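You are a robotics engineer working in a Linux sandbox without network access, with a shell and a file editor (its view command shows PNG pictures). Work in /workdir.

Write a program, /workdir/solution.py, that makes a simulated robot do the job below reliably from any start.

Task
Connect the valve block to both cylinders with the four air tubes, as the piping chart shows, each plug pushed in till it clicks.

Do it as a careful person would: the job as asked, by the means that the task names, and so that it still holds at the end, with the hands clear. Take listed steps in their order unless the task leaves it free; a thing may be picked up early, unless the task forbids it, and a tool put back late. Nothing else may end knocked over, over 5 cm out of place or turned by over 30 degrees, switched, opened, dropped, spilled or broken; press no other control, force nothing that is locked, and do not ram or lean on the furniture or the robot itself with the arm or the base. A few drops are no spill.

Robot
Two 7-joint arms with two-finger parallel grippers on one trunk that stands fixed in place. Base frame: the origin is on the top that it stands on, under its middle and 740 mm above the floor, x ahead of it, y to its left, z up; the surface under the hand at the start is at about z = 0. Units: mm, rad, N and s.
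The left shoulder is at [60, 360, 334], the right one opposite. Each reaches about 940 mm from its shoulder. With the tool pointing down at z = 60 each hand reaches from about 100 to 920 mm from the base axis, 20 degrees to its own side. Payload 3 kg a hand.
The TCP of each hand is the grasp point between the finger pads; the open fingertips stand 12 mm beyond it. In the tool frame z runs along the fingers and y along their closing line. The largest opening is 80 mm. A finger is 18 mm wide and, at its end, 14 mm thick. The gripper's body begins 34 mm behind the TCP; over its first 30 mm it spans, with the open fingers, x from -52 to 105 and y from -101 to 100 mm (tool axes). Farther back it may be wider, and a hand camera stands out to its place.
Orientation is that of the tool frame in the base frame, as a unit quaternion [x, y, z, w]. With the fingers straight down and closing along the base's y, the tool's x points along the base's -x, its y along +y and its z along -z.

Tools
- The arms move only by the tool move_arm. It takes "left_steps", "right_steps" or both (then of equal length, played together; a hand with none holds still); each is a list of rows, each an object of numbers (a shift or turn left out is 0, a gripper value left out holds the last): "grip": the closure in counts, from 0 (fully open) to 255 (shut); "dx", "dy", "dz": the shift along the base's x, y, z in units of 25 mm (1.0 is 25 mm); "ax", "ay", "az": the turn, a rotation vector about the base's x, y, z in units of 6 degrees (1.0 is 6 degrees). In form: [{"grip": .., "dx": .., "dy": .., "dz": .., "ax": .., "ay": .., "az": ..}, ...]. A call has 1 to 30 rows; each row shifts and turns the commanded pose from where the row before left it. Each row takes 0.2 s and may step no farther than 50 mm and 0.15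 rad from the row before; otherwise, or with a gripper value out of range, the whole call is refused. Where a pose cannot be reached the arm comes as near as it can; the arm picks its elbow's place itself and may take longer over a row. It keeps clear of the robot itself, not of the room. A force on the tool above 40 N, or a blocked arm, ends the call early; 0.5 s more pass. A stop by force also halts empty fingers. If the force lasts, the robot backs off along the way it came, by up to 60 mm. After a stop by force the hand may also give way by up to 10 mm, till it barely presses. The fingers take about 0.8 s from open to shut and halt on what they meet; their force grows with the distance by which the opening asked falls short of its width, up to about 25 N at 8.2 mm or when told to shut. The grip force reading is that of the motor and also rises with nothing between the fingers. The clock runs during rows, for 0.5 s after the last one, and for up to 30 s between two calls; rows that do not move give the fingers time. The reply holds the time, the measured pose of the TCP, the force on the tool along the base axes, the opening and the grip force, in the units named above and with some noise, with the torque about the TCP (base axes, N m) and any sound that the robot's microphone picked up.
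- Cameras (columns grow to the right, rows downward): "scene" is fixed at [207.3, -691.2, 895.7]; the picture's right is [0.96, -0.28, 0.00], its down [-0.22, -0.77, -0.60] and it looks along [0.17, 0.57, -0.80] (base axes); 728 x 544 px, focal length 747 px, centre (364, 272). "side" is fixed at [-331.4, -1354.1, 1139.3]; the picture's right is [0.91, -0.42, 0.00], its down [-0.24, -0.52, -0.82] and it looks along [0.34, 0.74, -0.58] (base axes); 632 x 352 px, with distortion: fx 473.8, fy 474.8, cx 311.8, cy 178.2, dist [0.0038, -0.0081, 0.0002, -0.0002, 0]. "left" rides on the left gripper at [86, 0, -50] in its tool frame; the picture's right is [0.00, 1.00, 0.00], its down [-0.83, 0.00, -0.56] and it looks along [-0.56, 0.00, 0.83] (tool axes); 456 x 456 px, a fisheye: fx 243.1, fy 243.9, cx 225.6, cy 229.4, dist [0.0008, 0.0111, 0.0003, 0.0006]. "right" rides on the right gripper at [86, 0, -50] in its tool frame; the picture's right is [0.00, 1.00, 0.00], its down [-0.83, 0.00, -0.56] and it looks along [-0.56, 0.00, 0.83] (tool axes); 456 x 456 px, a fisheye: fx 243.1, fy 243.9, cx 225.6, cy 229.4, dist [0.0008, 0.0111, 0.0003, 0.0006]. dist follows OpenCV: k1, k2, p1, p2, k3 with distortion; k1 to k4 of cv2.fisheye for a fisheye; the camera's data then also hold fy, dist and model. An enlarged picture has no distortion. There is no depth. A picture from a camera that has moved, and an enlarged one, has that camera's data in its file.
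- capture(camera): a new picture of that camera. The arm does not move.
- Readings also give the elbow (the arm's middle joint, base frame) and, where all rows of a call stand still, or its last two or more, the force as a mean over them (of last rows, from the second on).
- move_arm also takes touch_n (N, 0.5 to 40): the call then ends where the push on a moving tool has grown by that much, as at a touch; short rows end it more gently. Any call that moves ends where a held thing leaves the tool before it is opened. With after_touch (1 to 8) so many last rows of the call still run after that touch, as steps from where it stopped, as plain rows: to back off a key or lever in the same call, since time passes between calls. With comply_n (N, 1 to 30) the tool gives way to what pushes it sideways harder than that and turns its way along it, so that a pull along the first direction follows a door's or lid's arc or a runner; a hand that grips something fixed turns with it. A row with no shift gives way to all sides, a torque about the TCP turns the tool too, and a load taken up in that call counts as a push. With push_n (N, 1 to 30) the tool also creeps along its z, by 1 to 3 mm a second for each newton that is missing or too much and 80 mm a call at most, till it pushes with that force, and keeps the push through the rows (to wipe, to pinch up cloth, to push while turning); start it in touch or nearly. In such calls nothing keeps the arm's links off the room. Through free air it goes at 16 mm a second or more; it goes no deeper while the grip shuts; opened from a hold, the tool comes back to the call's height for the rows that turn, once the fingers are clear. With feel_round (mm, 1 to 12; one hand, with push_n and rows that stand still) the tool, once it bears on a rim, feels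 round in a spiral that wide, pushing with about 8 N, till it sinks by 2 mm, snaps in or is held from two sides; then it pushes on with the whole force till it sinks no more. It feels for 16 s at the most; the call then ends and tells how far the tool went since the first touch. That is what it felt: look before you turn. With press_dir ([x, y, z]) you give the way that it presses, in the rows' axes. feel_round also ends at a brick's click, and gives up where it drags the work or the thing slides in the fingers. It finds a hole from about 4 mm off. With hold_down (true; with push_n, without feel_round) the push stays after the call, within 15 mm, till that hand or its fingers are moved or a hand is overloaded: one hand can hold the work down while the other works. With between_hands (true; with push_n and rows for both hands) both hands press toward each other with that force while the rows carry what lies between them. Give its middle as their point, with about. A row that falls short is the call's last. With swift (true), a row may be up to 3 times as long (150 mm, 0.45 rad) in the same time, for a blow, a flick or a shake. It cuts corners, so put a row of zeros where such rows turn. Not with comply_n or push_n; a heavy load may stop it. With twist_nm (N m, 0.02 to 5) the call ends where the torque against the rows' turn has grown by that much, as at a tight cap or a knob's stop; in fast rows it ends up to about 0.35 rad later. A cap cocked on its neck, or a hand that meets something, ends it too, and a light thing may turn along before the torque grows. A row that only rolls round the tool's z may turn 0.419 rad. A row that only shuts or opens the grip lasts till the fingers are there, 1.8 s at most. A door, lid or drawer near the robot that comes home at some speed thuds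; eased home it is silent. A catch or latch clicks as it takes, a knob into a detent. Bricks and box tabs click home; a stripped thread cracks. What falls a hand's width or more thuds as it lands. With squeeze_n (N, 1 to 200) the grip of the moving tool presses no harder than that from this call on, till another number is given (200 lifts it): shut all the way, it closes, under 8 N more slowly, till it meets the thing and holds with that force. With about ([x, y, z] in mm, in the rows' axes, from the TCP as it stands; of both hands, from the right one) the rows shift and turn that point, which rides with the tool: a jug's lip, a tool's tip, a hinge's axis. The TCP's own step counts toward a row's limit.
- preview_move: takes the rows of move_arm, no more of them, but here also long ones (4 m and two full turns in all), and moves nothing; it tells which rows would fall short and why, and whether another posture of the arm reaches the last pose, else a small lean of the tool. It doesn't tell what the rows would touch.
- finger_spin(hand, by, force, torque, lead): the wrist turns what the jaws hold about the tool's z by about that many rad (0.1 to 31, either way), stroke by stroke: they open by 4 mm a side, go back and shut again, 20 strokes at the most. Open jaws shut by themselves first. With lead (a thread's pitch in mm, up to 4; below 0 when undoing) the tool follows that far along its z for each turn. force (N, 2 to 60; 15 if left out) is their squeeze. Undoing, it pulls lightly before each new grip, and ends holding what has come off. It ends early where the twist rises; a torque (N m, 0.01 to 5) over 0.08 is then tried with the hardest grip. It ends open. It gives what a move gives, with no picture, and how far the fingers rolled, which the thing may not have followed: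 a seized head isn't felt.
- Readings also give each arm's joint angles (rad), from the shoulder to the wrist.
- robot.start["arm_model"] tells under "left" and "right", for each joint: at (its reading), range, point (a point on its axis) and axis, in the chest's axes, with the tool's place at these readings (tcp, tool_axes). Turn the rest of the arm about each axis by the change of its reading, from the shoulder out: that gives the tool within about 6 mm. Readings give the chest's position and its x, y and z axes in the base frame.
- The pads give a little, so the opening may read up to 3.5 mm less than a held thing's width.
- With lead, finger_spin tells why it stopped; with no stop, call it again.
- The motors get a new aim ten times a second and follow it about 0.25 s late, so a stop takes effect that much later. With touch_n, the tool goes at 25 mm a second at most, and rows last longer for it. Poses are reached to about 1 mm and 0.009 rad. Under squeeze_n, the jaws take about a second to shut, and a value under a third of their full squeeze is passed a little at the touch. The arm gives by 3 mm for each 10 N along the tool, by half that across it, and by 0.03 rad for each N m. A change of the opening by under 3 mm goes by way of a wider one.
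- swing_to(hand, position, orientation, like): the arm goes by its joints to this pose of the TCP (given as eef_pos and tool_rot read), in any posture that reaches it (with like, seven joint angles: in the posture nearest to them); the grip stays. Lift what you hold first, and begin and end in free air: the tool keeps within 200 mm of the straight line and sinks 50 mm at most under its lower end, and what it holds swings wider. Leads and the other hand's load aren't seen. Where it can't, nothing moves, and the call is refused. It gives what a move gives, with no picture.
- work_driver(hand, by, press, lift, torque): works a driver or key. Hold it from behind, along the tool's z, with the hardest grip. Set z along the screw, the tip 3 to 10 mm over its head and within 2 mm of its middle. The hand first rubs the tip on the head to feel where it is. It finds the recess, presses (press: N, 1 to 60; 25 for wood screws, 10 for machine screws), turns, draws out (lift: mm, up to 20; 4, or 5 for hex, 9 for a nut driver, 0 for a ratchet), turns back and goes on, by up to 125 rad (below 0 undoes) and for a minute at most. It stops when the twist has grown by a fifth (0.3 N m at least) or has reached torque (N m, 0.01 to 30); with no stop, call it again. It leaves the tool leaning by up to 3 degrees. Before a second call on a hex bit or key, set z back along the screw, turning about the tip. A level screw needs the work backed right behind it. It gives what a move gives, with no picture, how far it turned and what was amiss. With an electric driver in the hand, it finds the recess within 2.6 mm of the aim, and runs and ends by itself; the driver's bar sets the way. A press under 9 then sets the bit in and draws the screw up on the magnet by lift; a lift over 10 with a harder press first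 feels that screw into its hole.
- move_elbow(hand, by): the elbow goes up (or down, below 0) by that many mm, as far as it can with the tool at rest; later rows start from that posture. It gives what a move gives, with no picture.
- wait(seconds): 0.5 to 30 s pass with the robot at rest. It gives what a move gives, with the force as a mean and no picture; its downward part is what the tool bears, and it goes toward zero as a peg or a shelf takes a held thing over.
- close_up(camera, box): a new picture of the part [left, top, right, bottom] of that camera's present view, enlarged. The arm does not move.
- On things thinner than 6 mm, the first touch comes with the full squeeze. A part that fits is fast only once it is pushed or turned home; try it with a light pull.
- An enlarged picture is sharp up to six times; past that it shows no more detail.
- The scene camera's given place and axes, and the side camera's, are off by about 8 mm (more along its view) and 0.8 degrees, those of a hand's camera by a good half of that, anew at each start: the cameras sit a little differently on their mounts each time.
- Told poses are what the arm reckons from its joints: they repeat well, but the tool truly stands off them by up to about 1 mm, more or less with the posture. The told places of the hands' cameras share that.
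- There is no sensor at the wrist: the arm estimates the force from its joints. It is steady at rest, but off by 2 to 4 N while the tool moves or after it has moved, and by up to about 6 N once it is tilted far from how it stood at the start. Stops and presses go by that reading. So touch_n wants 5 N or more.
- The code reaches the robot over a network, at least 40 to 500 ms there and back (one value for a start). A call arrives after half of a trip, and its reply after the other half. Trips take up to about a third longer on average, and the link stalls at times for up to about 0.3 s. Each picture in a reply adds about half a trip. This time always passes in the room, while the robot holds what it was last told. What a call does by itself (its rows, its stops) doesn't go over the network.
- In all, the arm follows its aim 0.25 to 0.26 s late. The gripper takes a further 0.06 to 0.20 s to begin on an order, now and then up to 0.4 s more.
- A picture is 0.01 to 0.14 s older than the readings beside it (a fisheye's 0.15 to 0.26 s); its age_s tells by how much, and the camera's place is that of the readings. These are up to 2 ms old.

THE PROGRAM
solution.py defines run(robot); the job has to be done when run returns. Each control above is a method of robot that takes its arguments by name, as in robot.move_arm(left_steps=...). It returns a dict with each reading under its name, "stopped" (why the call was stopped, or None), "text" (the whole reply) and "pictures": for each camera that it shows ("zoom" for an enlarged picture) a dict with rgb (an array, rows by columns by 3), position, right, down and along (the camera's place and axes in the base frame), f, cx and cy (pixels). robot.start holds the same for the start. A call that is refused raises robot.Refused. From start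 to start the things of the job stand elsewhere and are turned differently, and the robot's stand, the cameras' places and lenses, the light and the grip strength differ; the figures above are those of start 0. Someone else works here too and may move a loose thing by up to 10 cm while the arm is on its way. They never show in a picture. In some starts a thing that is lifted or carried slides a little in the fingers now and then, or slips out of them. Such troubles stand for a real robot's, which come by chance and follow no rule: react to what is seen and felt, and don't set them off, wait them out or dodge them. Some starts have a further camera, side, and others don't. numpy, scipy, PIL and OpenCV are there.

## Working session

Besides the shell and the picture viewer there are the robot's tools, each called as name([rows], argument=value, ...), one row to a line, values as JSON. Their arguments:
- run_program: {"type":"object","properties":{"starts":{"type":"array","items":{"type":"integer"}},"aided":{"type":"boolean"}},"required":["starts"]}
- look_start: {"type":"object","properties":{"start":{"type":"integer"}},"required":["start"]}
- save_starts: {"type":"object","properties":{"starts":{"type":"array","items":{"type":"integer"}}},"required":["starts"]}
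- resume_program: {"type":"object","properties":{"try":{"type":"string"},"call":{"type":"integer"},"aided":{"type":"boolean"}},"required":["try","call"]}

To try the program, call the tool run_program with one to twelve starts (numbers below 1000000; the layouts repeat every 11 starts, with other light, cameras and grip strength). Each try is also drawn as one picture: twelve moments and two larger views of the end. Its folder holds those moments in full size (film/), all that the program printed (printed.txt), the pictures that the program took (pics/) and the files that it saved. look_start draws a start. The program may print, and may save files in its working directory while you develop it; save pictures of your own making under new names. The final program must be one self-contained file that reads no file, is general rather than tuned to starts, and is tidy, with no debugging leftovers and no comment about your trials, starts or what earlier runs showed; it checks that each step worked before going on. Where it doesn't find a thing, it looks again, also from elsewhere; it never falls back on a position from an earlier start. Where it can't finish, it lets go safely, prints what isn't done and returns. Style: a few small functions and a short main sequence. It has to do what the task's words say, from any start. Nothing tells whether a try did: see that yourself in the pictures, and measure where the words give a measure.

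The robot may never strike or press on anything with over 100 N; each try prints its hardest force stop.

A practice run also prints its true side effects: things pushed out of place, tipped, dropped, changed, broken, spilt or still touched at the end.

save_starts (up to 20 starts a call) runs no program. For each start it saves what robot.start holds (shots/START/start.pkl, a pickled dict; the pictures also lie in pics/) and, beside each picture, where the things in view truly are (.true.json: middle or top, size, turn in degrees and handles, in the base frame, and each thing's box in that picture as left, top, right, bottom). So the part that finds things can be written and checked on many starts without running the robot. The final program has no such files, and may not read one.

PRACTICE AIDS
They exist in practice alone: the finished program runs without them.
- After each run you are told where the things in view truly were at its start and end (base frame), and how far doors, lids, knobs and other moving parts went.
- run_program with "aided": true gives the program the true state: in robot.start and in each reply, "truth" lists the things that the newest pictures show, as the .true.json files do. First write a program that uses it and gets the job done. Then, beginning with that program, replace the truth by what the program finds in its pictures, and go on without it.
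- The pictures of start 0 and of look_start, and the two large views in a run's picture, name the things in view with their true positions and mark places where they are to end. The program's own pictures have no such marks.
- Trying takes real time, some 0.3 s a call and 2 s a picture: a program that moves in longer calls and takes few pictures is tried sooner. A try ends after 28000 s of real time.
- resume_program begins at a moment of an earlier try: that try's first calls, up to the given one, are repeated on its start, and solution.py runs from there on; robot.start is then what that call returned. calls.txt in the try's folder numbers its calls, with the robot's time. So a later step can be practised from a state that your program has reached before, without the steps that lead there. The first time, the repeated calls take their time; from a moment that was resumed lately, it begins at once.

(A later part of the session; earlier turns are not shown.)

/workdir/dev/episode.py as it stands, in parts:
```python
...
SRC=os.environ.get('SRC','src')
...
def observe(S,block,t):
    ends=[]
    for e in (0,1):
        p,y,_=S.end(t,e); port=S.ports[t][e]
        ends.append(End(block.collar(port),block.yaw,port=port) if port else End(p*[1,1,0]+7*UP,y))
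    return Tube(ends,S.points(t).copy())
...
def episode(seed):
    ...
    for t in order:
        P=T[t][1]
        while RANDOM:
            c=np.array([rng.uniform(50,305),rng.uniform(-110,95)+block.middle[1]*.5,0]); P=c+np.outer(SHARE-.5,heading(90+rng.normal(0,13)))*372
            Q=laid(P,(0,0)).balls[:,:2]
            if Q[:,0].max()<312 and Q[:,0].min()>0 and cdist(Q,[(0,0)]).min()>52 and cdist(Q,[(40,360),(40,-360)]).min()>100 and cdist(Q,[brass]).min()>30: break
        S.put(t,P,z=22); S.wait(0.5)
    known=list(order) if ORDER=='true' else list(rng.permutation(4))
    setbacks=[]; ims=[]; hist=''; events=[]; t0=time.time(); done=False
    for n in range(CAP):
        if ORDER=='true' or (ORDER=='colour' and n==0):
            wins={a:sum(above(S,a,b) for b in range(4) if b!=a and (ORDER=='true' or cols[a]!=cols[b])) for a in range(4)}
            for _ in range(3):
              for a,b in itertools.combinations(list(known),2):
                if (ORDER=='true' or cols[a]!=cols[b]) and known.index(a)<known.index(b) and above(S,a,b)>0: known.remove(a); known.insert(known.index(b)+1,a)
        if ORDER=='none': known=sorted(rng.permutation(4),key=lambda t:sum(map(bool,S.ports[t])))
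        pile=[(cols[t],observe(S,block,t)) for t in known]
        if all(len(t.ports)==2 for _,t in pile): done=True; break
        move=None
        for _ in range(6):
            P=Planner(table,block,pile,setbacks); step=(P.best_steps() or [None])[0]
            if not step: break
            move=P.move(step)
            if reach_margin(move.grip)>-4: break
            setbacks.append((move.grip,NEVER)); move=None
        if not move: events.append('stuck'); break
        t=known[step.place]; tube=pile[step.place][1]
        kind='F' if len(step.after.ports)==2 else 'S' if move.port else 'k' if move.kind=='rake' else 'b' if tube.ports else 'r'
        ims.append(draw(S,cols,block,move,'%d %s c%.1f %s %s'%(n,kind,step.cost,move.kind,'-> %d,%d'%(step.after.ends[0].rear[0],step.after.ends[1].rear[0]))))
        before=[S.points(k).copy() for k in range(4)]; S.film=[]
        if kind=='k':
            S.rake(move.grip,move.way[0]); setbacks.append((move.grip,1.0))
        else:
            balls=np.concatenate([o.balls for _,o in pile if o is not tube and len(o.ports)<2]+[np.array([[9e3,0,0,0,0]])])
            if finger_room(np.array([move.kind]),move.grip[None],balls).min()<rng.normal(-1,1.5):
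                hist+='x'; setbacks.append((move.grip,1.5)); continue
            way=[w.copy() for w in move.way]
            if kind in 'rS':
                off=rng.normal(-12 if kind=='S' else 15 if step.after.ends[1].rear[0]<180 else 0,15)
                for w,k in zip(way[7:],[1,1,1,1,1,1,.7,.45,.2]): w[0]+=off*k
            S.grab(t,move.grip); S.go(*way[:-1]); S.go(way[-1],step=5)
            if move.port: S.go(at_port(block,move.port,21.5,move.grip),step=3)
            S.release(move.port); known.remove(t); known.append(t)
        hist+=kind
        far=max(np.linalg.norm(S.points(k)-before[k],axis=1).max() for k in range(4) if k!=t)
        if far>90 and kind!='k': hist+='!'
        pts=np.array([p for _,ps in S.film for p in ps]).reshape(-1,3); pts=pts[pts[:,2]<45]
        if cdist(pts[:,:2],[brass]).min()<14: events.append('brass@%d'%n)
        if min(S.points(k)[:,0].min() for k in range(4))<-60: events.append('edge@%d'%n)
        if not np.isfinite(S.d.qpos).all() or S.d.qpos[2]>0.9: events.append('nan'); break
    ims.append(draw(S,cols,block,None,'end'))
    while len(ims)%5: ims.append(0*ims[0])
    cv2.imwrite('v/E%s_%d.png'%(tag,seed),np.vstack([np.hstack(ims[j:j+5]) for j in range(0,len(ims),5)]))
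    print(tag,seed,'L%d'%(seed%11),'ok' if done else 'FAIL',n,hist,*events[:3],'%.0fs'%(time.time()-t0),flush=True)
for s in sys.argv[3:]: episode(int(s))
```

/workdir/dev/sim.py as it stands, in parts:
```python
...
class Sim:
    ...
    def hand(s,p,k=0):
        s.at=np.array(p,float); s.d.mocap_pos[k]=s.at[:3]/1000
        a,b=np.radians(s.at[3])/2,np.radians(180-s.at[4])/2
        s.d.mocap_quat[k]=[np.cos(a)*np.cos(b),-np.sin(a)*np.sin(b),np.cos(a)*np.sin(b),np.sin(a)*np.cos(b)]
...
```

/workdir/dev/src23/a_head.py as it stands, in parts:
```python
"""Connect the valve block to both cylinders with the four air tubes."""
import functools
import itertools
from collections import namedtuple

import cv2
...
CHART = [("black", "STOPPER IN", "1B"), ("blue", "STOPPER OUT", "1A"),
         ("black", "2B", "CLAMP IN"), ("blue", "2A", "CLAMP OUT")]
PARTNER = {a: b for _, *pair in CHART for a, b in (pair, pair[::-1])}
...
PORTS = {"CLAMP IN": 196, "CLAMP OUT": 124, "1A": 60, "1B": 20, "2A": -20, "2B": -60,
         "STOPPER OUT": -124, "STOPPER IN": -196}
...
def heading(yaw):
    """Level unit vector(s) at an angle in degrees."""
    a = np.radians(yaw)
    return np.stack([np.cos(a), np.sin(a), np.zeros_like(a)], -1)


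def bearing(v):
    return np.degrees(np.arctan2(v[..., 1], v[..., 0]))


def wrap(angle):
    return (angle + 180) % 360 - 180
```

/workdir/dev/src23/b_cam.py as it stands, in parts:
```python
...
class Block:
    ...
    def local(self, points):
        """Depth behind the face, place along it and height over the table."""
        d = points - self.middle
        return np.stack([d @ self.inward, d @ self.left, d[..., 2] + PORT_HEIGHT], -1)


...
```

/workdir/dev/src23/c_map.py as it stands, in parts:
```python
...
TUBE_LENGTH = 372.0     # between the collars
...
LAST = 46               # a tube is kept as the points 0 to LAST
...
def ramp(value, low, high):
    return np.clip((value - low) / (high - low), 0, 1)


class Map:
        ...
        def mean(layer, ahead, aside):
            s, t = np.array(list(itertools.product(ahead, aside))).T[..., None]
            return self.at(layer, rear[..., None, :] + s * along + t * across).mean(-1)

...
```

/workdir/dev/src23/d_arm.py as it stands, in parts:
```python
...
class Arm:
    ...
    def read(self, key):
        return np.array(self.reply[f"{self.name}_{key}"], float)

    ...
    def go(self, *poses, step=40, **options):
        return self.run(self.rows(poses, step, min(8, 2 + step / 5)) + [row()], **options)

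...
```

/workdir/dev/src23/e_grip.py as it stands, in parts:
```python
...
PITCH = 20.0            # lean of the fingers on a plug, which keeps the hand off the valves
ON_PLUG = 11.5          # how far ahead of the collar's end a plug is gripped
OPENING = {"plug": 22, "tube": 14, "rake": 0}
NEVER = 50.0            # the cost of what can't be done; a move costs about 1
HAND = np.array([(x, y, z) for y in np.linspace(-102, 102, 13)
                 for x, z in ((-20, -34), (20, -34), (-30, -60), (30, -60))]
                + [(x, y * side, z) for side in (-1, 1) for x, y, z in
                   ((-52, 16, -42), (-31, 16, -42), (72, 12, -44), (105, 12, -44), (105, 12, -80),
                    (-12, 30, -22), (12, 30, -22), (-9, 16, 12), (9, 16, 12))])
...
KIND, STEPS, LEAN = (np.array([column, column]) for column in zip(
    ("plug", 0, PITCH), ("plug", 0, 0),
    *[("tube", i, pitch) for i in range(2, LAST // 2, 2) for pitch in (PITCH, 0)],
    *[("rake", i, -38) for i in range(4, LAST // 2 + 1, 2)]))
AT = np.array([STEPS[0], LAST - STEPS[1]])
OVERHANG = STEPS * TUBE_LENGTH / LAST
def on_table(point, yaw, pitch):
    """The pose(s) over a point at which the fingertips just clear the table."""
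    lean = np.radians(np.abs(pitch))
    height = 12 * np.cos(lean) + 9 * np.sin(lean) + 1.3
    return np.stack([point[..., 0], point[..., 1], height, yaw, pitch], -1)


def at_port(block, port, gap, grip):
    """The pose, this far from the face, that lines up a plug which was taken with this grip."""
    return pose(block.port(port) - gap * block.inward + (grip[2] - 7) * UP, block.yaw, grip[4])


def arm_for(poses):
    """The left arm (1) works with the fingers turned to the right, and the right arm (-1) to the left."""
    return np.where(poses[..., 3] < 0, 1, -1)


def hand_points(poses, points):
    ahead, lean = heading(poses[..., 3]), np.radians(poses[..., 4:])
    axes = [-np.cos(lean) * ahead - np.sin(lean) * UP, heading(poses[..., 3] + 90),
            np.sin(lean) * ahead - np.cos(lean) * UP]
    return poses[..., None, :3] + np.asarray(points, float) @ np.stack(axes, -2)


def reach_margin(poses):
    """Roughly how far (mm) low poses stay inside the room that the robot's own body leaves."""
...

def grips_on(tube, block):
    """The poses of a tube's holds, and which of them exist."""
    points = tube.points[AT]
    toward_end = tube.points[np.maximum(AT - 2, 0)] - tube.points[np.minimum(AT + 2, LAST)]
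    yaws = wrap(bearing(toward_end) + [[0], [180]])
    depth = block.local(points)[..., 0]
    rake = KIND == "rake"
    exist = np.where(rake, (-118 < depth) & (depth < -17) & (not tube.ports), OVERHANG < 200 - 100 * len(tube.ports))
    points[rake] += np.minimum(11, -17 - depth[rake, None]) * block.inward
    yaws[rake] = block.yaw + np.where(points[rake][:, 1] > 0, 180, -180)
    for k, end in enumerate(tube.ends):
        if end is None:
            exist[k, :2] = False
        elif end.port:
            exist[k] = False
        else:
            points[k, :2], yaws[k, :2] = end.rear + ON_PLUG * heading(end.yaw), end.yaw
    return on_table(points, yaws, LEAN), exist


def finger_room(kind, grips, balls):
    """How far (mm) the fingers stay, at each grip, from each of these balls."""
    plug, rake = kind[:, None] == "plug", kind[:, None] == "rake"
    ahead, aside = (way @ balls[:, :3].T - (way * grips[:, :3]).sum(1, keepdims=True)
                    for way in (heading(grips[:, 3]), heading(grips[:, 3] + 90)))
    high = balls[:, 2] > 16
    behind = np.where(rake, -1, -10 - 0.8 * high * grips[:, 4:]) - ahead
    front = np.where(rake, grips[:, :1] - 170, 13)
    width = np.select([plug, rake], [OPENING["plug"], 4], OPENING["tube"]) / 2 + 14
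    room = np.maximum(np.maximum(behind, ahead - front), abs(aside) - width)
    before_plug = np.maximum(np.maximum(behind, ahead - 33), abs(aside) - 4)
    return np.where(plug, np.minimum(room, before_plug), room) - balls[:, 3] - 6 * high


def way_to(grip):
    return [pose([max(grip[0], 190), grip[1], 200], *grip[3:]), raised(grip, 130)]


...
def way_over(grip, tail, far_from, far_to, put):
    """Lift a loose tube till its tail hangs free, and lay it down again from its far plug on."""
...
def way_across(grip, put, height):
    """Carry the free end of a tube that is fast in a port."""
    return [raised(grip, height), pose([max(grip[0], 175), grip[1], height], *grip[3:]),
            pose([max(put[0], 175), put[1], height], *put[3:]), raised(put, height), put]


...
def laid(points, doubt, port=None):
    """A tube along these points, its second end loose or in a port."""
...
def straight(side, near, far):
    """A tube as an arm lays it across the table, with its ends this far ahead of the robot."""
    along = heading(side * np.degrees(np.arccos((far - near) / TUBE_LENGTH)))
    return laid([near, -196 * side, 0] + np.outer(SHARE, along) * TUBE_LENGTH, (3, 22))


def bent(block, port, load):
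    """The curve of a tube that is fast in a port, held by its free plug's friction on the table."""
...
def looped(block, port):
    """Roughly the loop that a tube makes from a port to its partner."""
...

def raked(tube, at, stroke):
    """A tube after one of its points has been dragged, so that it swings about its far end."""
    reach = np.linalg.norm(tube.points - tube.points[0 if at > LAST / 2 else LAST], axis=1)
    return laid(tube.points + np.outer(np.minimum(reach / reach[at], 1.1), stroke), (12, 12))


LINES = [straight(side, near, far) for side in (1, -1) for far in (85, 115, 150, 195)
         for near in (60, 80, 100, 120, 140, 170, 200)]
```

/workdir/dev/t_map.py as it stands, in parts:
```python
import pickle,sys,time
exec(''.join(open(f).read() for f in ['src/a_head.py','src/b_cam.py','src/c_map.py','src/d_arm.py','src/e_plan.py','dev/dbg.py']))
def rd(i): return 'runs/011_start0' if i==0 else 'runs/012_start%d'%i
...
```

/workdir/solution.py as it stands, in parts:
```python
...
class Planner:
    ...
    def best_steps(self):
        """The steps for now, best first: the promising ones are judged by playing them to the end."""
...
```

```bash
cd /workdir && python - <<'E'
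s=open('src/a_head.py').read()
s=s.replace("import functools\nimport itertools\n","import functools\nimport heapq\nimport itertools\n")
open('src/a_head.py','w').write(s)

s=open('src/e_grip.py').read()
s=s.replace('''    *[("rake", i, -38) for i in range(4, LAST // 2 + 1, 2)]))''','''    *[(kind, i, -38) for i in range(2, LAST // 2 + 1, 2) for kind in ("rake", "shove")]))
SLIDING = LEAN < 0      # shut fingers rake a tube away from the block, or shove it toward the block''')
s=s.replace('''OPENING = {"plug": 22, "tube": 14, "rake": 0}''','''OPENING = {"plug": 22, "tube": 14}''')
old=s[s.index("    depth = block.local(points)[..., 0]\n"):s.index("    for k, end in enumerate(tube.ends):")]
new='''    depth = block.local(points)[..., 0]
    exist = np.where(KIND == "shove", depth < -115, depth < -17) & (OVERHANG < 200 - 100 * len(tube.ports))
    rake, shove = KIND == "rake", KIND == "shove"
    points[rake] += np.minimum(9, -17 - depth[rake, None]) * block.inward
    points[shove] -= 9 * block.inward
    yaws[SLIDING] = block.yaw + (np.where(points[..., 1] > 0, 1, -1) * np.where(rake, 180, 20))[SLIDING]
'''
s=s.replace(old,new)
old=s[s.index("def finger_room"):s.index("def way_to")]
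new='''def finger_room(kind, grips, balls):
    """How far (mm) the fingers stay, at each grip, from each of these balls."""
    plug, tube = kind[:, None] == "plug", kind[:, None] == "tube"
    ahead, aside = (way @ balls[:, :3].T - (way * grips[:, :3]).sum(1, keepdims=True)
                    for way in (heading(grips[:, 3]), heading(grips[:, 3] + 90)))
    high = balls[:, 2] > 16
    behind = np.where(plug | tube, -10, 4 - balls[:, 3] * 1.5) - 0.8 * high * grips[:, 4:] - ahead
    front = np.where(plug | tube, 13, 35 * high)
    width = 14 + plug * OPENING["plug"] / 2 + tube * OPENING["tube"] / 2
    room = np.maximum(np.maximum(behind, ahead - front), abs(aside) - width)
    before_plug = np.maximum(np.maximum(behind, ahead - 33), abs(aside) - 4)
    return np.where(plug, np.minimum(room, before_plug), room) - balls[:, 3] - 6 * high


'''
s=s.replace(old,new)
old=s[s.index("def raked"):s.index("LINES = ")]
new='''def dragged(tube, start, stop):
    """A tube after the shut fingers have swept from start to stop: it swings about its far end."""
    way = np.linspace(start[:3], stop[:3], 12) * [1, 1, 0]
    gaps = cdist(tube.points, way)
    if gaps.min() > 11 or len(tube.ports) == 2:
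        return tube
    at = gaps.min(1).argmin()
    reach = np.linalg.norm(tube.points - tube.points[LAST if at < LAST / 2 or tube.ports else 0], axis=1)
    ahead = heading(start[3])
    shift = ((way[-1] - tube.points[at]) @ ahead + 3) * ahead
    return laid(tube.points + np.outer(np.minimum(reach / max(reach[at], 1), 1.1), shift),
                (10, 0 if tube.ports else 6), *tube.ports)


'''
s=s.replace(old,new)
open('src/e_grip.py','w').write(s)
E
cat > src/f_plan.py <<'E'
# ---------------------------------------------------------------- choosing the next move

# A pile is the tubes as (colour, tube) pairs; where two of them cross, the later one lies on top.
# A step of a plan: the tube at this place in the pile is taken by this hold, and the pile becomes this one.
Step = namedtuple("Step", "cost place hold pile")
# A move for an arm: grip, go along way, then push the plug into port or let go. Goal is the hold it leads to.
Move = namedtuple("Move", "kind colour grip way port goal")
# About how many moves follow a hold that doesn't lead to a port.
FURTHER = np.where(SLIDING, 2.3, 1 + OVERHANG / 300)
BURDEN = 1.0
GREED = 1.3
NODES = 60


def filled_ports(pile):
    return {port for _, tube in pile for port in tube.ports}


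def next_pair(pile):
    """The colour and ports that the next loose tube goes to; none while one is half connected."""
    filled = filled_ports(pile)
    if all(PARTNER[port] in filled for port in filled):
        for colour, *ports in CHART:
            if not filled & set(ports) and any(c == colour and not tube.ports for c, tube in pile):
                return colour, ports
    return None, []


class Planner:
    """Searches for the cheapest steps from the tubes as they are seen to the next plug's going in."""

    def __init__(self, table, block, setbacks):
        self.table, self.block, self.setbacks = table, block, setbacks
        brass = cv2.morphologyEx(table.layers["brass"], cv2.MORPH_OPEN, np.ones((9, 9))) > 0.5
        bulky = cv2.morphologyEx(table.layers["filled"] * table.open * table.seen, cv2.MORPH_OPEN,
                                 np.ones((41, 41))) > 0.7
        tops = np.select([bulky, brass, ~table.seen], [175.0, 42.0, 55.0], -50.0)
        tops[[0, -1]] = tops[:, [0, -1]] = 55.0
        table.layers["top"] = cv2.dilate(tops, np.ones((11, 11)))
        table.layers["gap"] = cv2.distanceTransform((~brass).astype(np.uint8), cv2.DIST_L2, 3)
        self.lines = [line for line in LINES if table.at("gap", line.balls).min() > 30]
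        self.bends = {port: [bent(block, port, load) for load in np.arange(2.25, 5.1, 0.25)] for port in PORTS}
        self.loops = {port: looped(block, port) for port in PORTS}
        for name in ("holds", "crowding", "crossing", "astray", "plugging", "in_the_way", "stroke", "slid"):
            setattr(self, name, functools.cache(getattr(self, name)))

    def awkwardness(self, poses):
        """The cost of low poses for their nearness to the robot, the block and other things."""
        points = hand_points(poses, HAND)
        depth, along, z = np.moveaxis(self.block.local(points), -1, 0)
        top = self.table.at("top", points)
        for front, width, height in ((-9, 255, 7), (-2, 262, 83), (1, 62, 109), (22, 62, 132)):
            top = np.maximum(top, np.where((depth > front) & (abs(along) < width), height, -50))
        margin = reach_margin(poses)
        cost = 0.4 * ramp(-margin, -20, 0) + 10 * ramp(-margin, 0, 25)
        for place, weight in self.setbacks:
            cost += weight * (abs(poses - place).max(-1) < 12)
        return cost + NEVER * ((z < top).any(-1) | (margin < -25))

    def hazard(self, before, after):
        """The cost of a tube's sliding from one place to another near things that it could upset."""
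        gaps = self.table.at("gap", np.linspace(before, before * 0 + after, 9)).min(1)
        return max(0, min(gaps[0], 45) - gaps.min()) / 8

    def holds(self, tube):
        """The poses of a tube's holds, and what each costs whatever the other tubes do."""
        grips, exist = grips_on(tube, self.block)
        cost = self.awkwardness(grips) + NEVER * ~exist + OVERHANG / 500 * (KIND == "tube")
        if tube.ports and tube.doubt[0]:
            shifts = np.outer([-1, 1], [tube.doubt[0], 0, 0, 0, 0])[:, None]
            cost[0, :2] += 0.25 * np.minimum(self.awkwardness(grips[0, :2] + shifts), 3).sum(0)
        return grips, cost + self.hazard(tube.points, [200, 0, 0]) * ~SLIDING

    def crowding(self, tube, other):
        """For each hold on a tube, the cost of another one's being near the fingers or under the hand."""
        grips, own = self.holds(tube)
        cost, usable = np.zeros(own.shape), own < NEVER
        room = finger_room(KIND[usable], grips[usable], other.balls)
        spread = 5 + np.hypot(tube.doubt[AT[usable], None], other.balls[:, 4])
        cost[usable] = (0.4 * ramp(-room, -25, -4) + 7 * ramp(-room / spread, -1, 1)).max(1)
        if other.ports:
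            depth, along, z = np.moveaxis(self.block.local(hand_points(grips, HAND)), -1, 0)
            for port in other.ports:
                cost += NEVER * ((depth > -46) & (abs(along - PORTS[port]) < 14) & (z < 57)).any(-1)
        return cost * np.where(SLIDING, 0.4, 1)

    def crossing(self, a, b):
        """How likely it is that two tubes lie across each other."""
        a, b = a.balls, b.balls
        spread = 5 + np.hypot(a[:, 4, None], b[:, 4])
        return ramp((a[:, 3, None] + b[:, 3] - cdist(a[:, :2], b[:, :2])) / spread, -1, 0.3).max()

    def astray(self, tube):
        """0 for a tube that is fast or laid by, 1 for a loose one that the loops would cover."""
        return 0 if tube.ports else ramp(self.block.local(tube.points)[:, 0].max(), -165, -130)

    def costs(self, pile, place, most=np.inf):
        """The cost of each hold on the tube at this place in the pile."""
        tube = pile[place][1]
        cost = self.holds(tube)[1]
        for k, (_, other) in enumerate(pile):
            if k != place:
                burden = (k > place) * self.crossing(tube, other) * (BURDEN + 1.5 * bool(other.ports))
                cost = cost + np.minimum(self.crowding(tube, other) + burden * ~SLIDING, most)
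        return cost

    def plugging(self, tube, port):
        """The cost of each hold for putting its plug into a port, so that a plain loop comes of it."""
        grips = self.holds(tube)[0]
        turn = np.sign(PORTS[PARTNER[port]] - PORTS[port])
        clear_of_valves = (LEAN == PITCH) | (abs(PORTS[port]) > 170)
        in_reach = (LEAN == 0) | (arm_for(grips) * self.block.port(port)[1] > -315)
        fits = (KIND == "plug") & (grips[..., 3] * turn < 30 * bool(tube.ports)) & clear_of_valves & in_reach
        return np.where(fits, 0.1 * (LEAN == 0), NEVER)

    def in_the_way(self, other, port):
        """What another tube adds to the cost of each way in which a tube from this port may come to lie."""
        return np.array([self.crowding(bend, other)[0, 0] for bend in self.bends[port]])

    def landing(self, port, others, most=np.inf):
        """The best way for a tube from this port to lie, with the cost of taking its free plug then."""
        costs = np.array([self.holds(bend)[1][0, 0] for bend in self.bends[port]])
        for other in others:
            costs = costs + np.minimum(self.in_the_way(other, port), np.inf if other.ports else most)
        return costs.min(), self.bends[port][costs.argmin()]

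    def guess(self, pile):
        """About how many moves are still needed, besides those that plug in."""
        next_colour, ports = next_pair(pile)
        total, starts = 0, []
        for place, (colour, tube) in enumerate(pile):
            if len(tube.ports) == 2:
                continue
            costs = self.costs(pile, place, 1.4)
            usual = self.plugging(tube, PARTNER[tube.ports[0]] if tube.ports else "2B") + self.astray(tube)
            moves = min((costs + np.minimum(usual, FURTHER)).min(), 6)
            total += moves
            for port in ports * (colour == next_colour and not tube.ports):
                landing = self.landing(port, [other for _, other in pile if other is not tube], 1.0)[0]
                starts.append((costs + np.minimum(self.plugging(tube, port), FURTHER)).min() + landing - moves)
        return total + min(min(starts, default=0), 6)

    def stroke(self, tube, hold):
        """Where a stroke of the shut fingers ends, and what it costs to go there."""
        start = self.holds(tube)[0][hold]
        ahead = heading(start[3])
        length = max(40, -(self.block.local(start[:3])[0] + 130) * (ahead @ self.block.inward))
        stop = on_table(start[:3] + length * ahead, start[3], -25)
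        return stop, self.awkwardness(stop) + abs(OVERHANG[hold] - 80) / 300

    def slid(self, other, tube, hold):
        """How a tube lies after the stroke from a hold, and the cost of what it may upset."""
        after = dragged(other, self.holds(tube)[0][hold], self.stroke(tube, hold)[0])
        return after, after is not other and self.hazard(other.points, after.points)

    def places(self, pile, place):
        """Where the tube at this place in the pile can be taken, with what that adds to each hold's cost."""
        (colour, tube), (next_colour, ports) = pile[place], next_pair(pile)
        others = [other for _, other in pile if other is not tube]
        if tube.ports and PARTNER[tube.ports[0]] not in filled_ports(pile):
            yield self.plugging(tube, PARTNER[tube.ports[0]]), self.loops[PARTNER[tube.ports[0]]]
        for port in ports * (colour == next_colour and not tube.ports):
            cost, bend = self.landing(port, others)
            yield self.plugging(tube, port) + 0.5 * cost + 10 * sum(map(self.astray, others)), bend
        arms = arm_for(self.holds(tube)[0])
        for after in [self.landing(tube.ports[0], others)[1]] if tube.ports else self.lines:
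            if after is not tube and after not in others:
                puts, awkward = self.holds(after)
                room = awkward[0] + sum(self.crowding(after, other)[0] for other in others)
                across = sum(self.crossing(after, other) * (0.15 + 3 * bool(other.ports))
                             for other in others) if not tube.ports else 0.5
                yield 1 + across + 0.6 * room + NEVER * (SLIDING | (arms != arm_for(puts[0]))), after

    def steps(self, pile):
        """The steps that a pile allows, each with its easiest hold."""
        for place, (colour, tube) in enumerate(pile):
            if len(tube.ports) < 2:
                costs = self.costs(pile, place)
                for extra, after in self.places(pile, place):
                    hold = divmod((costs + extra).argmin(), KIND.shape[1])
                    yield Step((costs + extra)[hold], place, hold,
                               pile[:place] + pile[place + 1:] + ((colour, after),))
                for hold in zip(*np.nonzero(SLIDING & (costs < 3))):
                    if self.stroke(tube, hold)[1] < 3:
                        afters, risks = zip(*(self.slid(other, tube, hold) for _, other in pile))
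                        yield Step(1 + costs[hold] + self.stroke(tube, hold)[1] + sum(risks), place, hold,
                                   tuple((c, after) for (c, _), after in zip(pile, afters)))

    def search(self, start):
        """The first step of the best plan, or of the most promising beginning of one; None without any."""
        queue, passed, count = [(0, 0, 0, start, None)], {frozenset(start)}, itertools.count(1)
        nearest = np.inf, None
        for _ in range(NODES):
            if not queue:
                break
            _, _, spent, pile, first = heapq.heappop(queue)
            if filled_ports(pile) != filled_ports(start):
                return first
            for step in sorted(self.steps(pile), key=lambda step: step.cost)[:80]:
                if step.cost < 12 and frozenset(step.pile) not in passed:
                    passed.add(frozenset(step.pile))
                    cost, left = spent + step.cost, self.guess(step.pile)
                    heapq.heappush(queue, (cost + GREED * left, next(count), cost, step.pile, first or step))
                    nearest = min(nearest, (cost + 2.5 * left, first or step), key=lambda pair: pair[0])
        return nearest[1]

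    def move(self, pile, step):
        (colour, tube), hold, after = pile[step.place], step.hold, step.pile[-1][1]
        kind, grip = KIND[hold], self.holds(tube)[0][hold]
        if SLIDING[hold]:
            stop = self.stroke(tube, hold)[0]
            return Move(kind, colour, grip, [stop], None, stop)
        port = next((p for p in after.ports if p not in tube.ports), None)
        goal = self.holds(after)[0][0, 0 if port else hold[1]]
        put = at_port(self.block, port, 48, grip) if port else goal + [0, 0, 4, 0, 0]
        if tube.ports:
            way = way_across(grip, put, 115 if port else 60 + 0.4 * OVERHANG[hold])
        else:
            way = way_over(grip, TUBE_LENGTH + 55 - OVERHANG[hold], tube.points[LAST * (1 - hold[0])],
                           after.ends[0 if port else 1], put)
        return Move(kind, colour, grip, way, port, goal)


E
python - <<'E'
s=open('/workdir/dev/episode.py').read()
s=s.replace("P=Planner(table,block,pile,setbacks); step=(P.best_steps() or [None])[0]","P=Planner(table,block,setbacks); c0=time.process_time(); step=P.search(pile); cpu+=time.process_time()-c0")
s=s.replace("pile=[(cols[t],observe(S,block,t)) for t in known]","pile=tuple((cols[t],observe(S,block,t)) for t in known)")
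s=s.replace("move=P.move(step)","move=P.move(pile,step); after=step.pile[step.place if SLIDING[step.hold] else -1][1]")
s=s.replace("step.after","after").replace("'k' if move.kind=='rake' else","'k' if move.kind=='rake' else 'v' if move.kind=='shove' else")
s=s.replace("if kind=='k':","if kind in 'kv':").replace("kind!='k'","kind not in 'kv'").replace("done=False","done=False; cpu=0")
s=s.replace("'%.0fs'%(time.time()-t0)","'%.0fs cpu %.0f'%(time.time()-t0,cpu)")
open('/workdir/dev/episode.py','w').write(s)
E
cat > ep.sh <<'E'
#!/bin/bash
# ep.sh TAG 'SETTINGS' seeds...
cd /workdir; T=$1; S=$2; shift 2; rm -rf /tmp/src_$T; cp -r src /tmp/src_$T
printf '%s\n' "$@" | SRC=/tmp/src_$T OMP_NUM_THREADS=1 OPENBLAS_NUM_THREADS=1 xargs -P 2 -n 1 python dev/episode.py $T "$S" 2>&1 | tee v/ep_$T.txt
E
chmod +x ep.sh; timeout 570 ./ep.sh b "CAP=22" 10 0 4 7 1 3
```

```text
b 0 L0 FAIL 21 kkrrrvkvvkkrvrvkrrrvrk 384s cpu 259
b 10 L10 FAIL 21 rrkrvvkvkvkvkvkvkvkvkv 388s cpu 345
```

View /workdir/v/Eb_0.png

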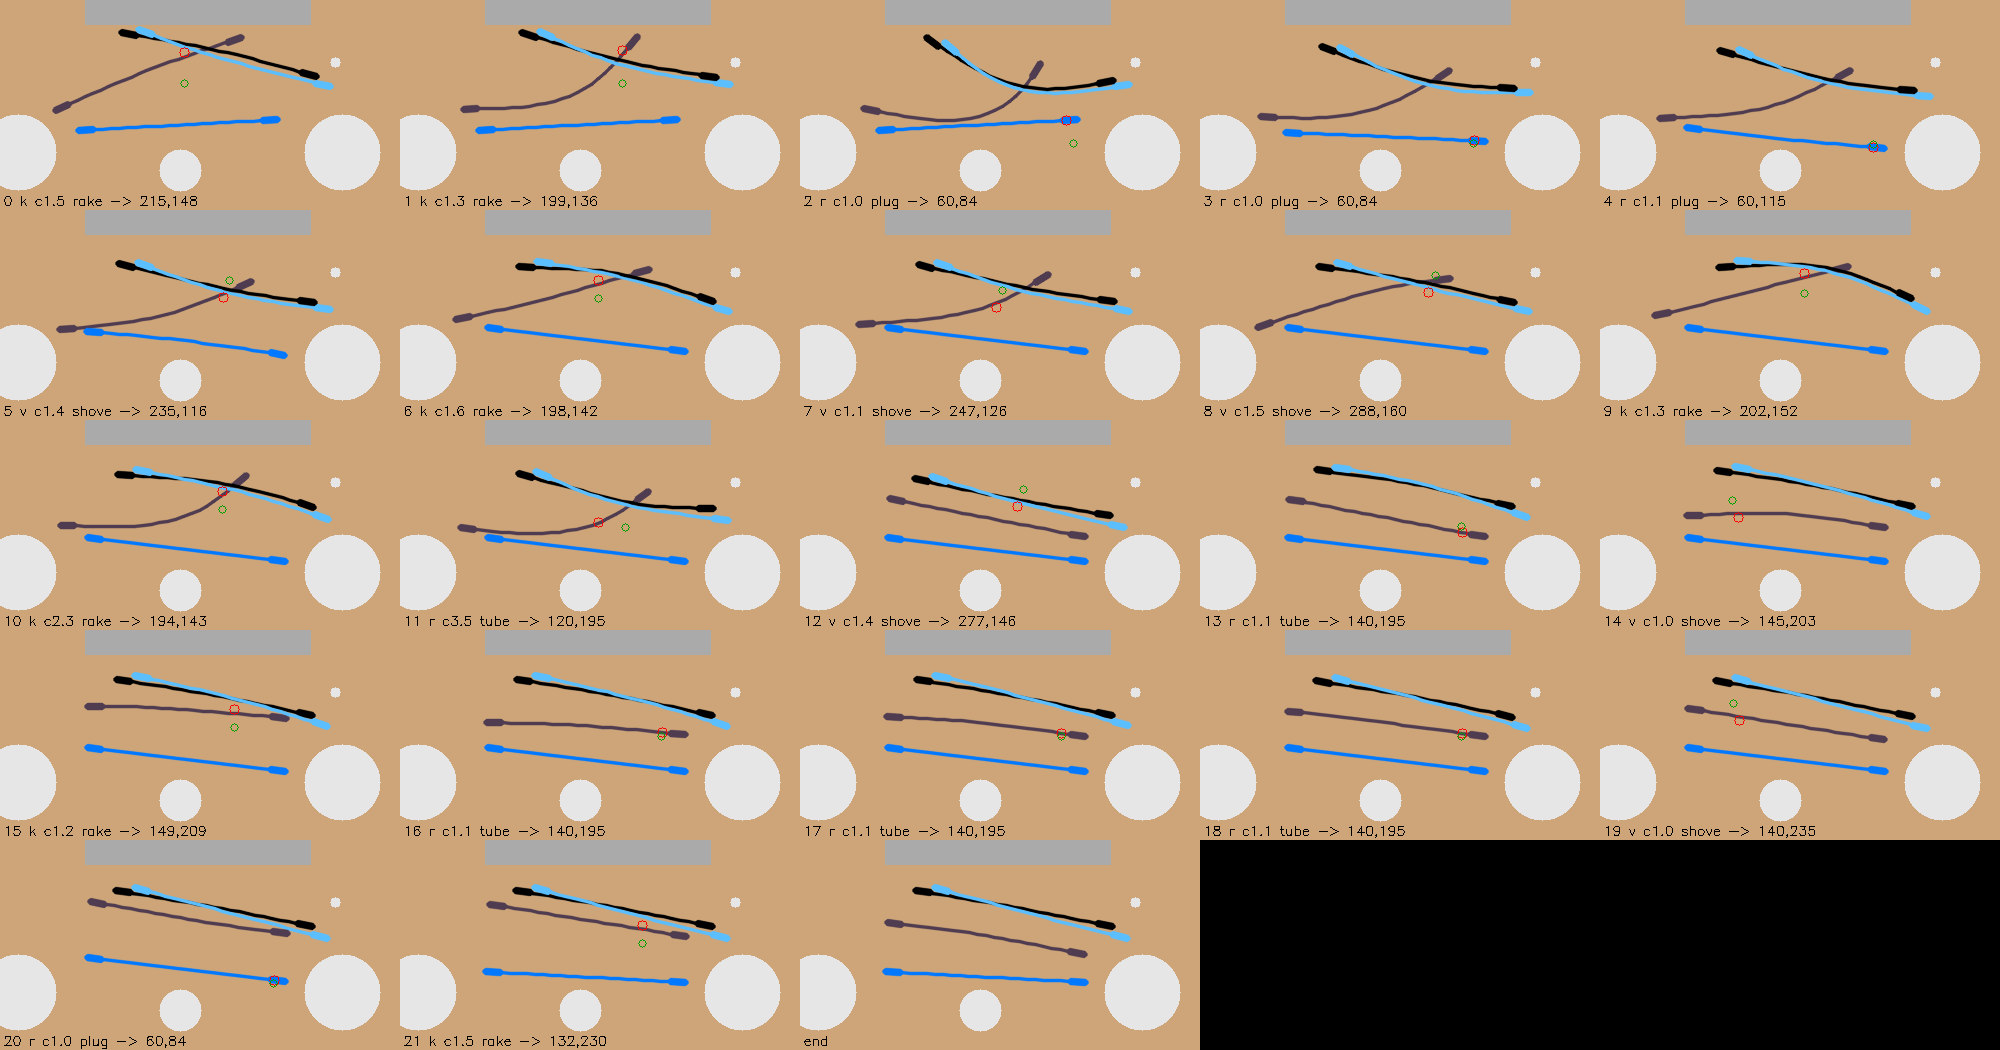

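```bash
pkill -f episode.py; pkill xargs; cd /workdir; python -c "
import cv2; im=cv2.imread('v/Eb_10.png'); cv2.imwrite('v/tmp.png',im[:420])"
```

```text
(no output)
```

View /workdir/v/tmp.png

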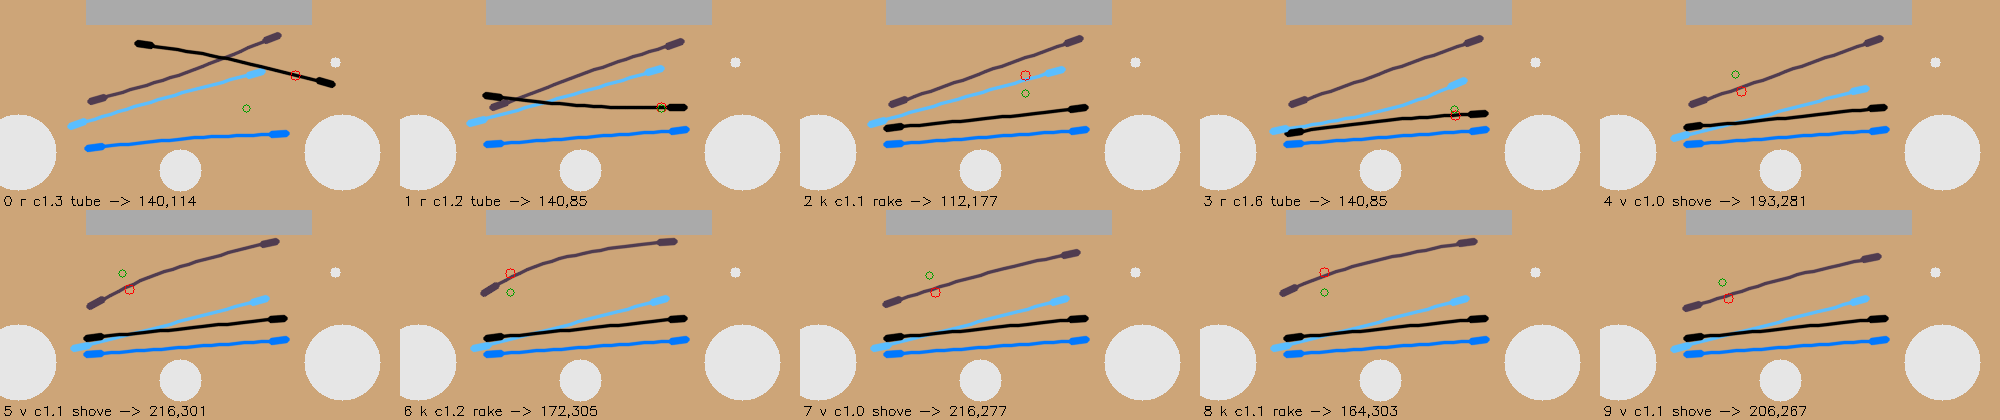

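```bash
cd /workdir && python - <<'E'
s=open('src/e_grip.py').read()
s=s.replace('''    *[(kind, i, -38) for i in range(2, LAST // 2 + 1, 2) for kind in ("rake", "shove")]))''','''    *[(kind, i, -38) for i in (-4, -2, 1, 3, 5, 8, 11, 14) for kind in ("rake", "shove")]))''')
s=s.replace('''AT = np.array([STEPS[0], LAST - STEPS[1]])''','''AT = np.clip([STEPS[0], LAST - STEPS[1]], 0, LAST)''')
old=s[s.index("def grips_on"):s.index("def finger_room")]
new='''def grips_on(tube, block):
    """The poses of a tube's holds, and which of them exist."""
    points = tube.points[AT]
    toward_end = tube.points[np.maximum(AT - 2, 0)] - tube.points[np.minimum(AT + 2, LAST)]
    yaws = wrap(bearing(toward_end) + [[0], [180]])
    exist, on_plug = OVERHANG < 200 - 100 * len(tube.ports), STEPS[0] <= 0
    for k, end in enumerate(tube.ends):
        if end and not end.port:
            beyond = np.where(SLIDING[k], -OVERHANG[k], ON_PLUG)[on_plug]
            points[k, on_plug], yaws[k, on_plug] = end.rear + np.outer(beyond, heading(end.yaw)), end.yaw
        else:
            exist[k] &= ~on_plug & (end is None)
    depth, rake = block.local(points)[..., 0], KIND == "rake"
    behind = np.where(rake, 1, -1) * np.where(on_plug, 16, 8) * SLIDING
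    exist &= depth + behind < np.where(rake, -13, -115 + 100 * ~SLIDING)
    yaws[SLIDING] = block.yaw + (np.where(points[..., 1] > 0, 1, -1) * np.where(rake, 180, 2))[SLIDING]
    return on_table(points + behind[..., None] * block.inward, yaws, LEAN), exist


'''
s=s.replace(old,new)
old=s[s.index("def dragged"):s.index("LINES = ")]
new='''def dragged(tube, end, shift):
    """A tube after one end has been slid over the table, so that it swings about the other."""
    reach = np.linalg.norm(tube.points - tube.points[0 if end else LAST], axis=1)
    return laid(tube.points + np.outer(reach / reach.max(), shift), np.roll((8, 2), end), *tube.ports)


'''
s=s.replace(old,new)
old=s[s.index("LINES = "):]
s=s.replace(old,'''LANES = [straight(side, near, far) for side in (1, -1) for far in (80, 105, 130, 195)
         for near in (60, 80, 100, 120, 140, 160, 200)]


''')
s=s.replace("TUBE_LENGTH, (3, 22))","TUBE_LENGTH, (3, 18))")
open('src/e_grip.py','w').write(s)

s=open('src/f_plan.py').read()
s=s.replace(s[s.index("# About how many moves follow"):s.index("\n\ndef filled_ports")],"BURDEN = 1.0\nNODES = 100\n")
s=s.replace("self.lines = [line for line in LINES if table.at(\"gap\", line.balls).min() > 30]","self.lanes = [lane for lane in LANES if table.at(\"gap\", lane.balls).min() > 30]")
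s=s.replace('("holds", "crowding", "crossing", "astray", "plugging", "in_the_way", "stroke", "slid")','("holds", "crowding", "crossing", "astray", "plugging", "in_the_way", "on_lanes", "stroke")')
old=s[s.index("    def astray"):s.index("    def plugging")]
new='''    def astray(self, tube):
        """Whether a tube lies loose where the loops would cover it."""
        return not tube.ports and self.block.local(tube.points)[:, 0].max() > -152

    def progress(self, pile):
        """Grows with each plug put in and each tube laid by. The tube that is due needn't be laid by."""
        strays = [colour for colour, tube in pile if self.astray(tube)]
        return 5 * len(filled_ports(pile)) - len(strays) * (strays != [next_pair(pile)[0]])

    def costs(self, pile, place):
        """The cost of each hold on the tube at this place in the pile."""
        tube = pile[place][1]
        cost = self.holds(tube)[1]
        for k, (_, other) in enumerate(pile):
            if k != place:
                burden = (k > place) * self.crossing(tube, other) * (BURDEN + 1.5 * bool(other.ports))
                cost = cost + self.crowding(tube, other) + burden * ~SLIDING
        return cost

'''
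s=s.replace(old,new)
old=s[s.index("    def landing"):s.index("    def move")]
new='''    def landing(self, port, others):
        """The best way for a tube from this port to lie, with the cost of taking its free plug then."""
        costs = [self.holds(bend)[1][0, 0] for bend in self.bends[port]] + sum(
            (self.in_the_way(other, port) for other in others), np.zeros(1))
        return costs.min(), self.bends[port][costs.argmin()]

    def on_lanes(self, other):
        """For each lane, the cost of laying a tube there, across this one or close by its right plug."""
        def hindrance(a, b):
            plug = min(a.points[[0, LAST]], key=lambda point: point[1]) - [0, ON_PLUG, 0]
            return ramp(-cdist([plug], b.balls[:, :3]).min(), -45, -20)

        weight = 3 if other.ports else 0.8 if self.astray(other) else 0.25
        return np.array([weight * self.crossing(lane, other) + 0.5 * hindrance(lane, other)
                         + 0.5 * hindrance(other, lane) for lane in self.lanes])

    def stroke(self, tube, hold):
        """Where a stroke of the shut fingers ends, what it costs, and how the tube lies then."""
        start = self.holds(tube)[0][hold]
        ahead = heading(start[3])
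        length = max(50, -(self.block.local(start[:3])[0] + 135) * (ahead @ self.block.inward))
        stop = on_table(start[:3] + length * ahead, start[3], -25)
        lag = 6 + 6 * (STEPS[hold] < 0) + (OVERHANG[hold] + 20) ** 3 / 43000
        after = dragged(tube, hold[0], max(length - lag, 0) * ahead)
        return stop, 1.2 + self.awkwardness(stop) + self.hazard(tube.points, after.points) + lag / 60, after

    def slides(self, pile, place, costs):
        """The steps in which the shut fingers slide the tube at this place in the pile."""
        colour, tube = pile[place]
        for hold in zip(*np.nonzero(SLIDING & (costs < 4))):
            stop, cost, after = self.stroke(tube, hold)
            swept = np.linspace(self.holds(tube)[0][hold], stop, 8)[2:, :2]
            met = sum(cdist(swept, other.balls[:, :2]).min() < 16 for _, other in pile if other is not tube)
            yield Step(costs[hold] + cost + 1.5 * met, place, hold, pile[:place] + ((colour, after),) + pile[place + 1:])

    def places(self, pile, place):
        """Where the tube at this place in the pile can be carried, with what that adds to each hold's cost."""
        (colour, tube), (next_colour, ports) = pile[place], next_pair(pile)
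        others = [other for _, other in pile if other is not tube]
        if tube.ports and PARTNER[tube.ports[0]] not in filled_ports(pile):
            yield self.plugging(tube, PARTNER[tube.ports[0]]), self.loops[PARTNER[tube.ports[0]]]
        for port in ports * (colour == next_colour and not tube.ports):
            cost, bend = self.landing(port, others)
            yield self.plugging(tube, port) + 0.5 * cost + 10 * sum(map(self.astray, others)), bend
        if tube.ports:
            options = [(0.5, self.landing(tube.ports[0], others)[1])]
        else:
            options = zip(self.lane_costs + 0.2 * (colour == next_colour) + sum(map(self.on_lanes, others)), self.lanes)
        arms = arm_for(self.holds(tube)[0])
        for cost, after in options:
            puts, awkward = self.holds(after)
            if after is not tube and after not in others:
                yield 1 + cost + 0.5 * awkward[0] + NEVER * (SLIDING | (arms != arm_for(puts[0]))), after

    def steps(self, pile):
        """The steps that a pile allows: for each tube, its slides and the best few places of each sort."""
        for place, (colour, tube) in enumerate(pile):
            if len(tube.ports) < 2:
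                costs, sorts = self.costs(pile, place), []
                yield from self.slides(pile, place, costs)
                options = [(costs + extra, after) for extra, after in self.places(pile, place)]
                for total, after in sorted(options, key=lambda option: option[0].min()):
                    hold = divmod(total.argmin(), total.shape[1])
                    sorts.append((hold[0], len(after.ports), self.astray(after)))
                    if sorts.count(sorts[-1]) <= 2:
                        yield Step(total[hold], place, hold, pile[:place] + pile[place + 1:] + ((colour, after),))

    def search(self, start):
        """The first step on the cheapest way to some progress, or None."""
        queue, count, left = [(0, 0, 0, start, None)], itertools.count(1), NODES
        while queue:
            _, _, spent, pile, first = heapq.heappop(queue)
            if pile is None:
                return first
            left -= 1
            for step in self.steps(pile) if left >= 0 else ():
                if step.cost < 15:
                    gain = (self.progress(step.pile) - self.progress(start)) * (not SLIDING[step.hold])
                    cost = spent + step.cost
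                    heapq.heappush(queue, (cost + 0.5 * (gain <= 0), next(count), cost,
                                           None if gain > 0 else step.pile, first or step))
        return None

'''
s=s.replace(old,new)
s=s.replace("        self.bends = {port","        self.lane_costs = np.array([lane.points[:, 0].mean() / 150 + 0.25 * (lane.points[0, 1] > 0) for lane in self.lanes]) - 0.45\n        self.bends = {port")
open('src/f_plan.py','w').write(s)

s=open('dev/episode.py').read()
s=s.replace("S.rake(move.grip,move.way[0]); setbacks.append((move.grip,1.0))","S.rake(move.grip,move.way[0])")
s=s.replace("        hist+=kind\n","        hist+=kind; setbacks.append((move.grip,0.7))\n")
open('dev/episode.py','w').write(s)
E
timeout 570 ./ep.sh c "CAP=22" 10 0 4 7 1 3
```

```text
c 10 L10 ok 14 rrkvkSFrSFSFSF 87s cpu 4
c 0 L0 ok 18 rkkrrrvSvFSFvrSFSF 95s cpu 13
c 7 L7 FAIL 5 rkSFv stuck 23s cpu 7
c 1 L1 FAIL 7 krrSFSF stuck 38s cpu 7
c 4 L4 FAIL 21 rrrrSFxvrSFSbbbbbbrrFS 113s cpu 16
c 3 L3 FAIL 17 krkrvrvrvrrSFvrSF stuck 145s cpu 27
```

```bash
cd /workdir; python -c "
import cv2,numpy as np; cv2.imwrite('v/tmp.png',np.vstack([cv2.imread('v/Ec_%d.png'%i) for i in (7,1)]+[cv2.imread('v/Ec_4.png')[:840]]))"
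```

```text
(no output)
```

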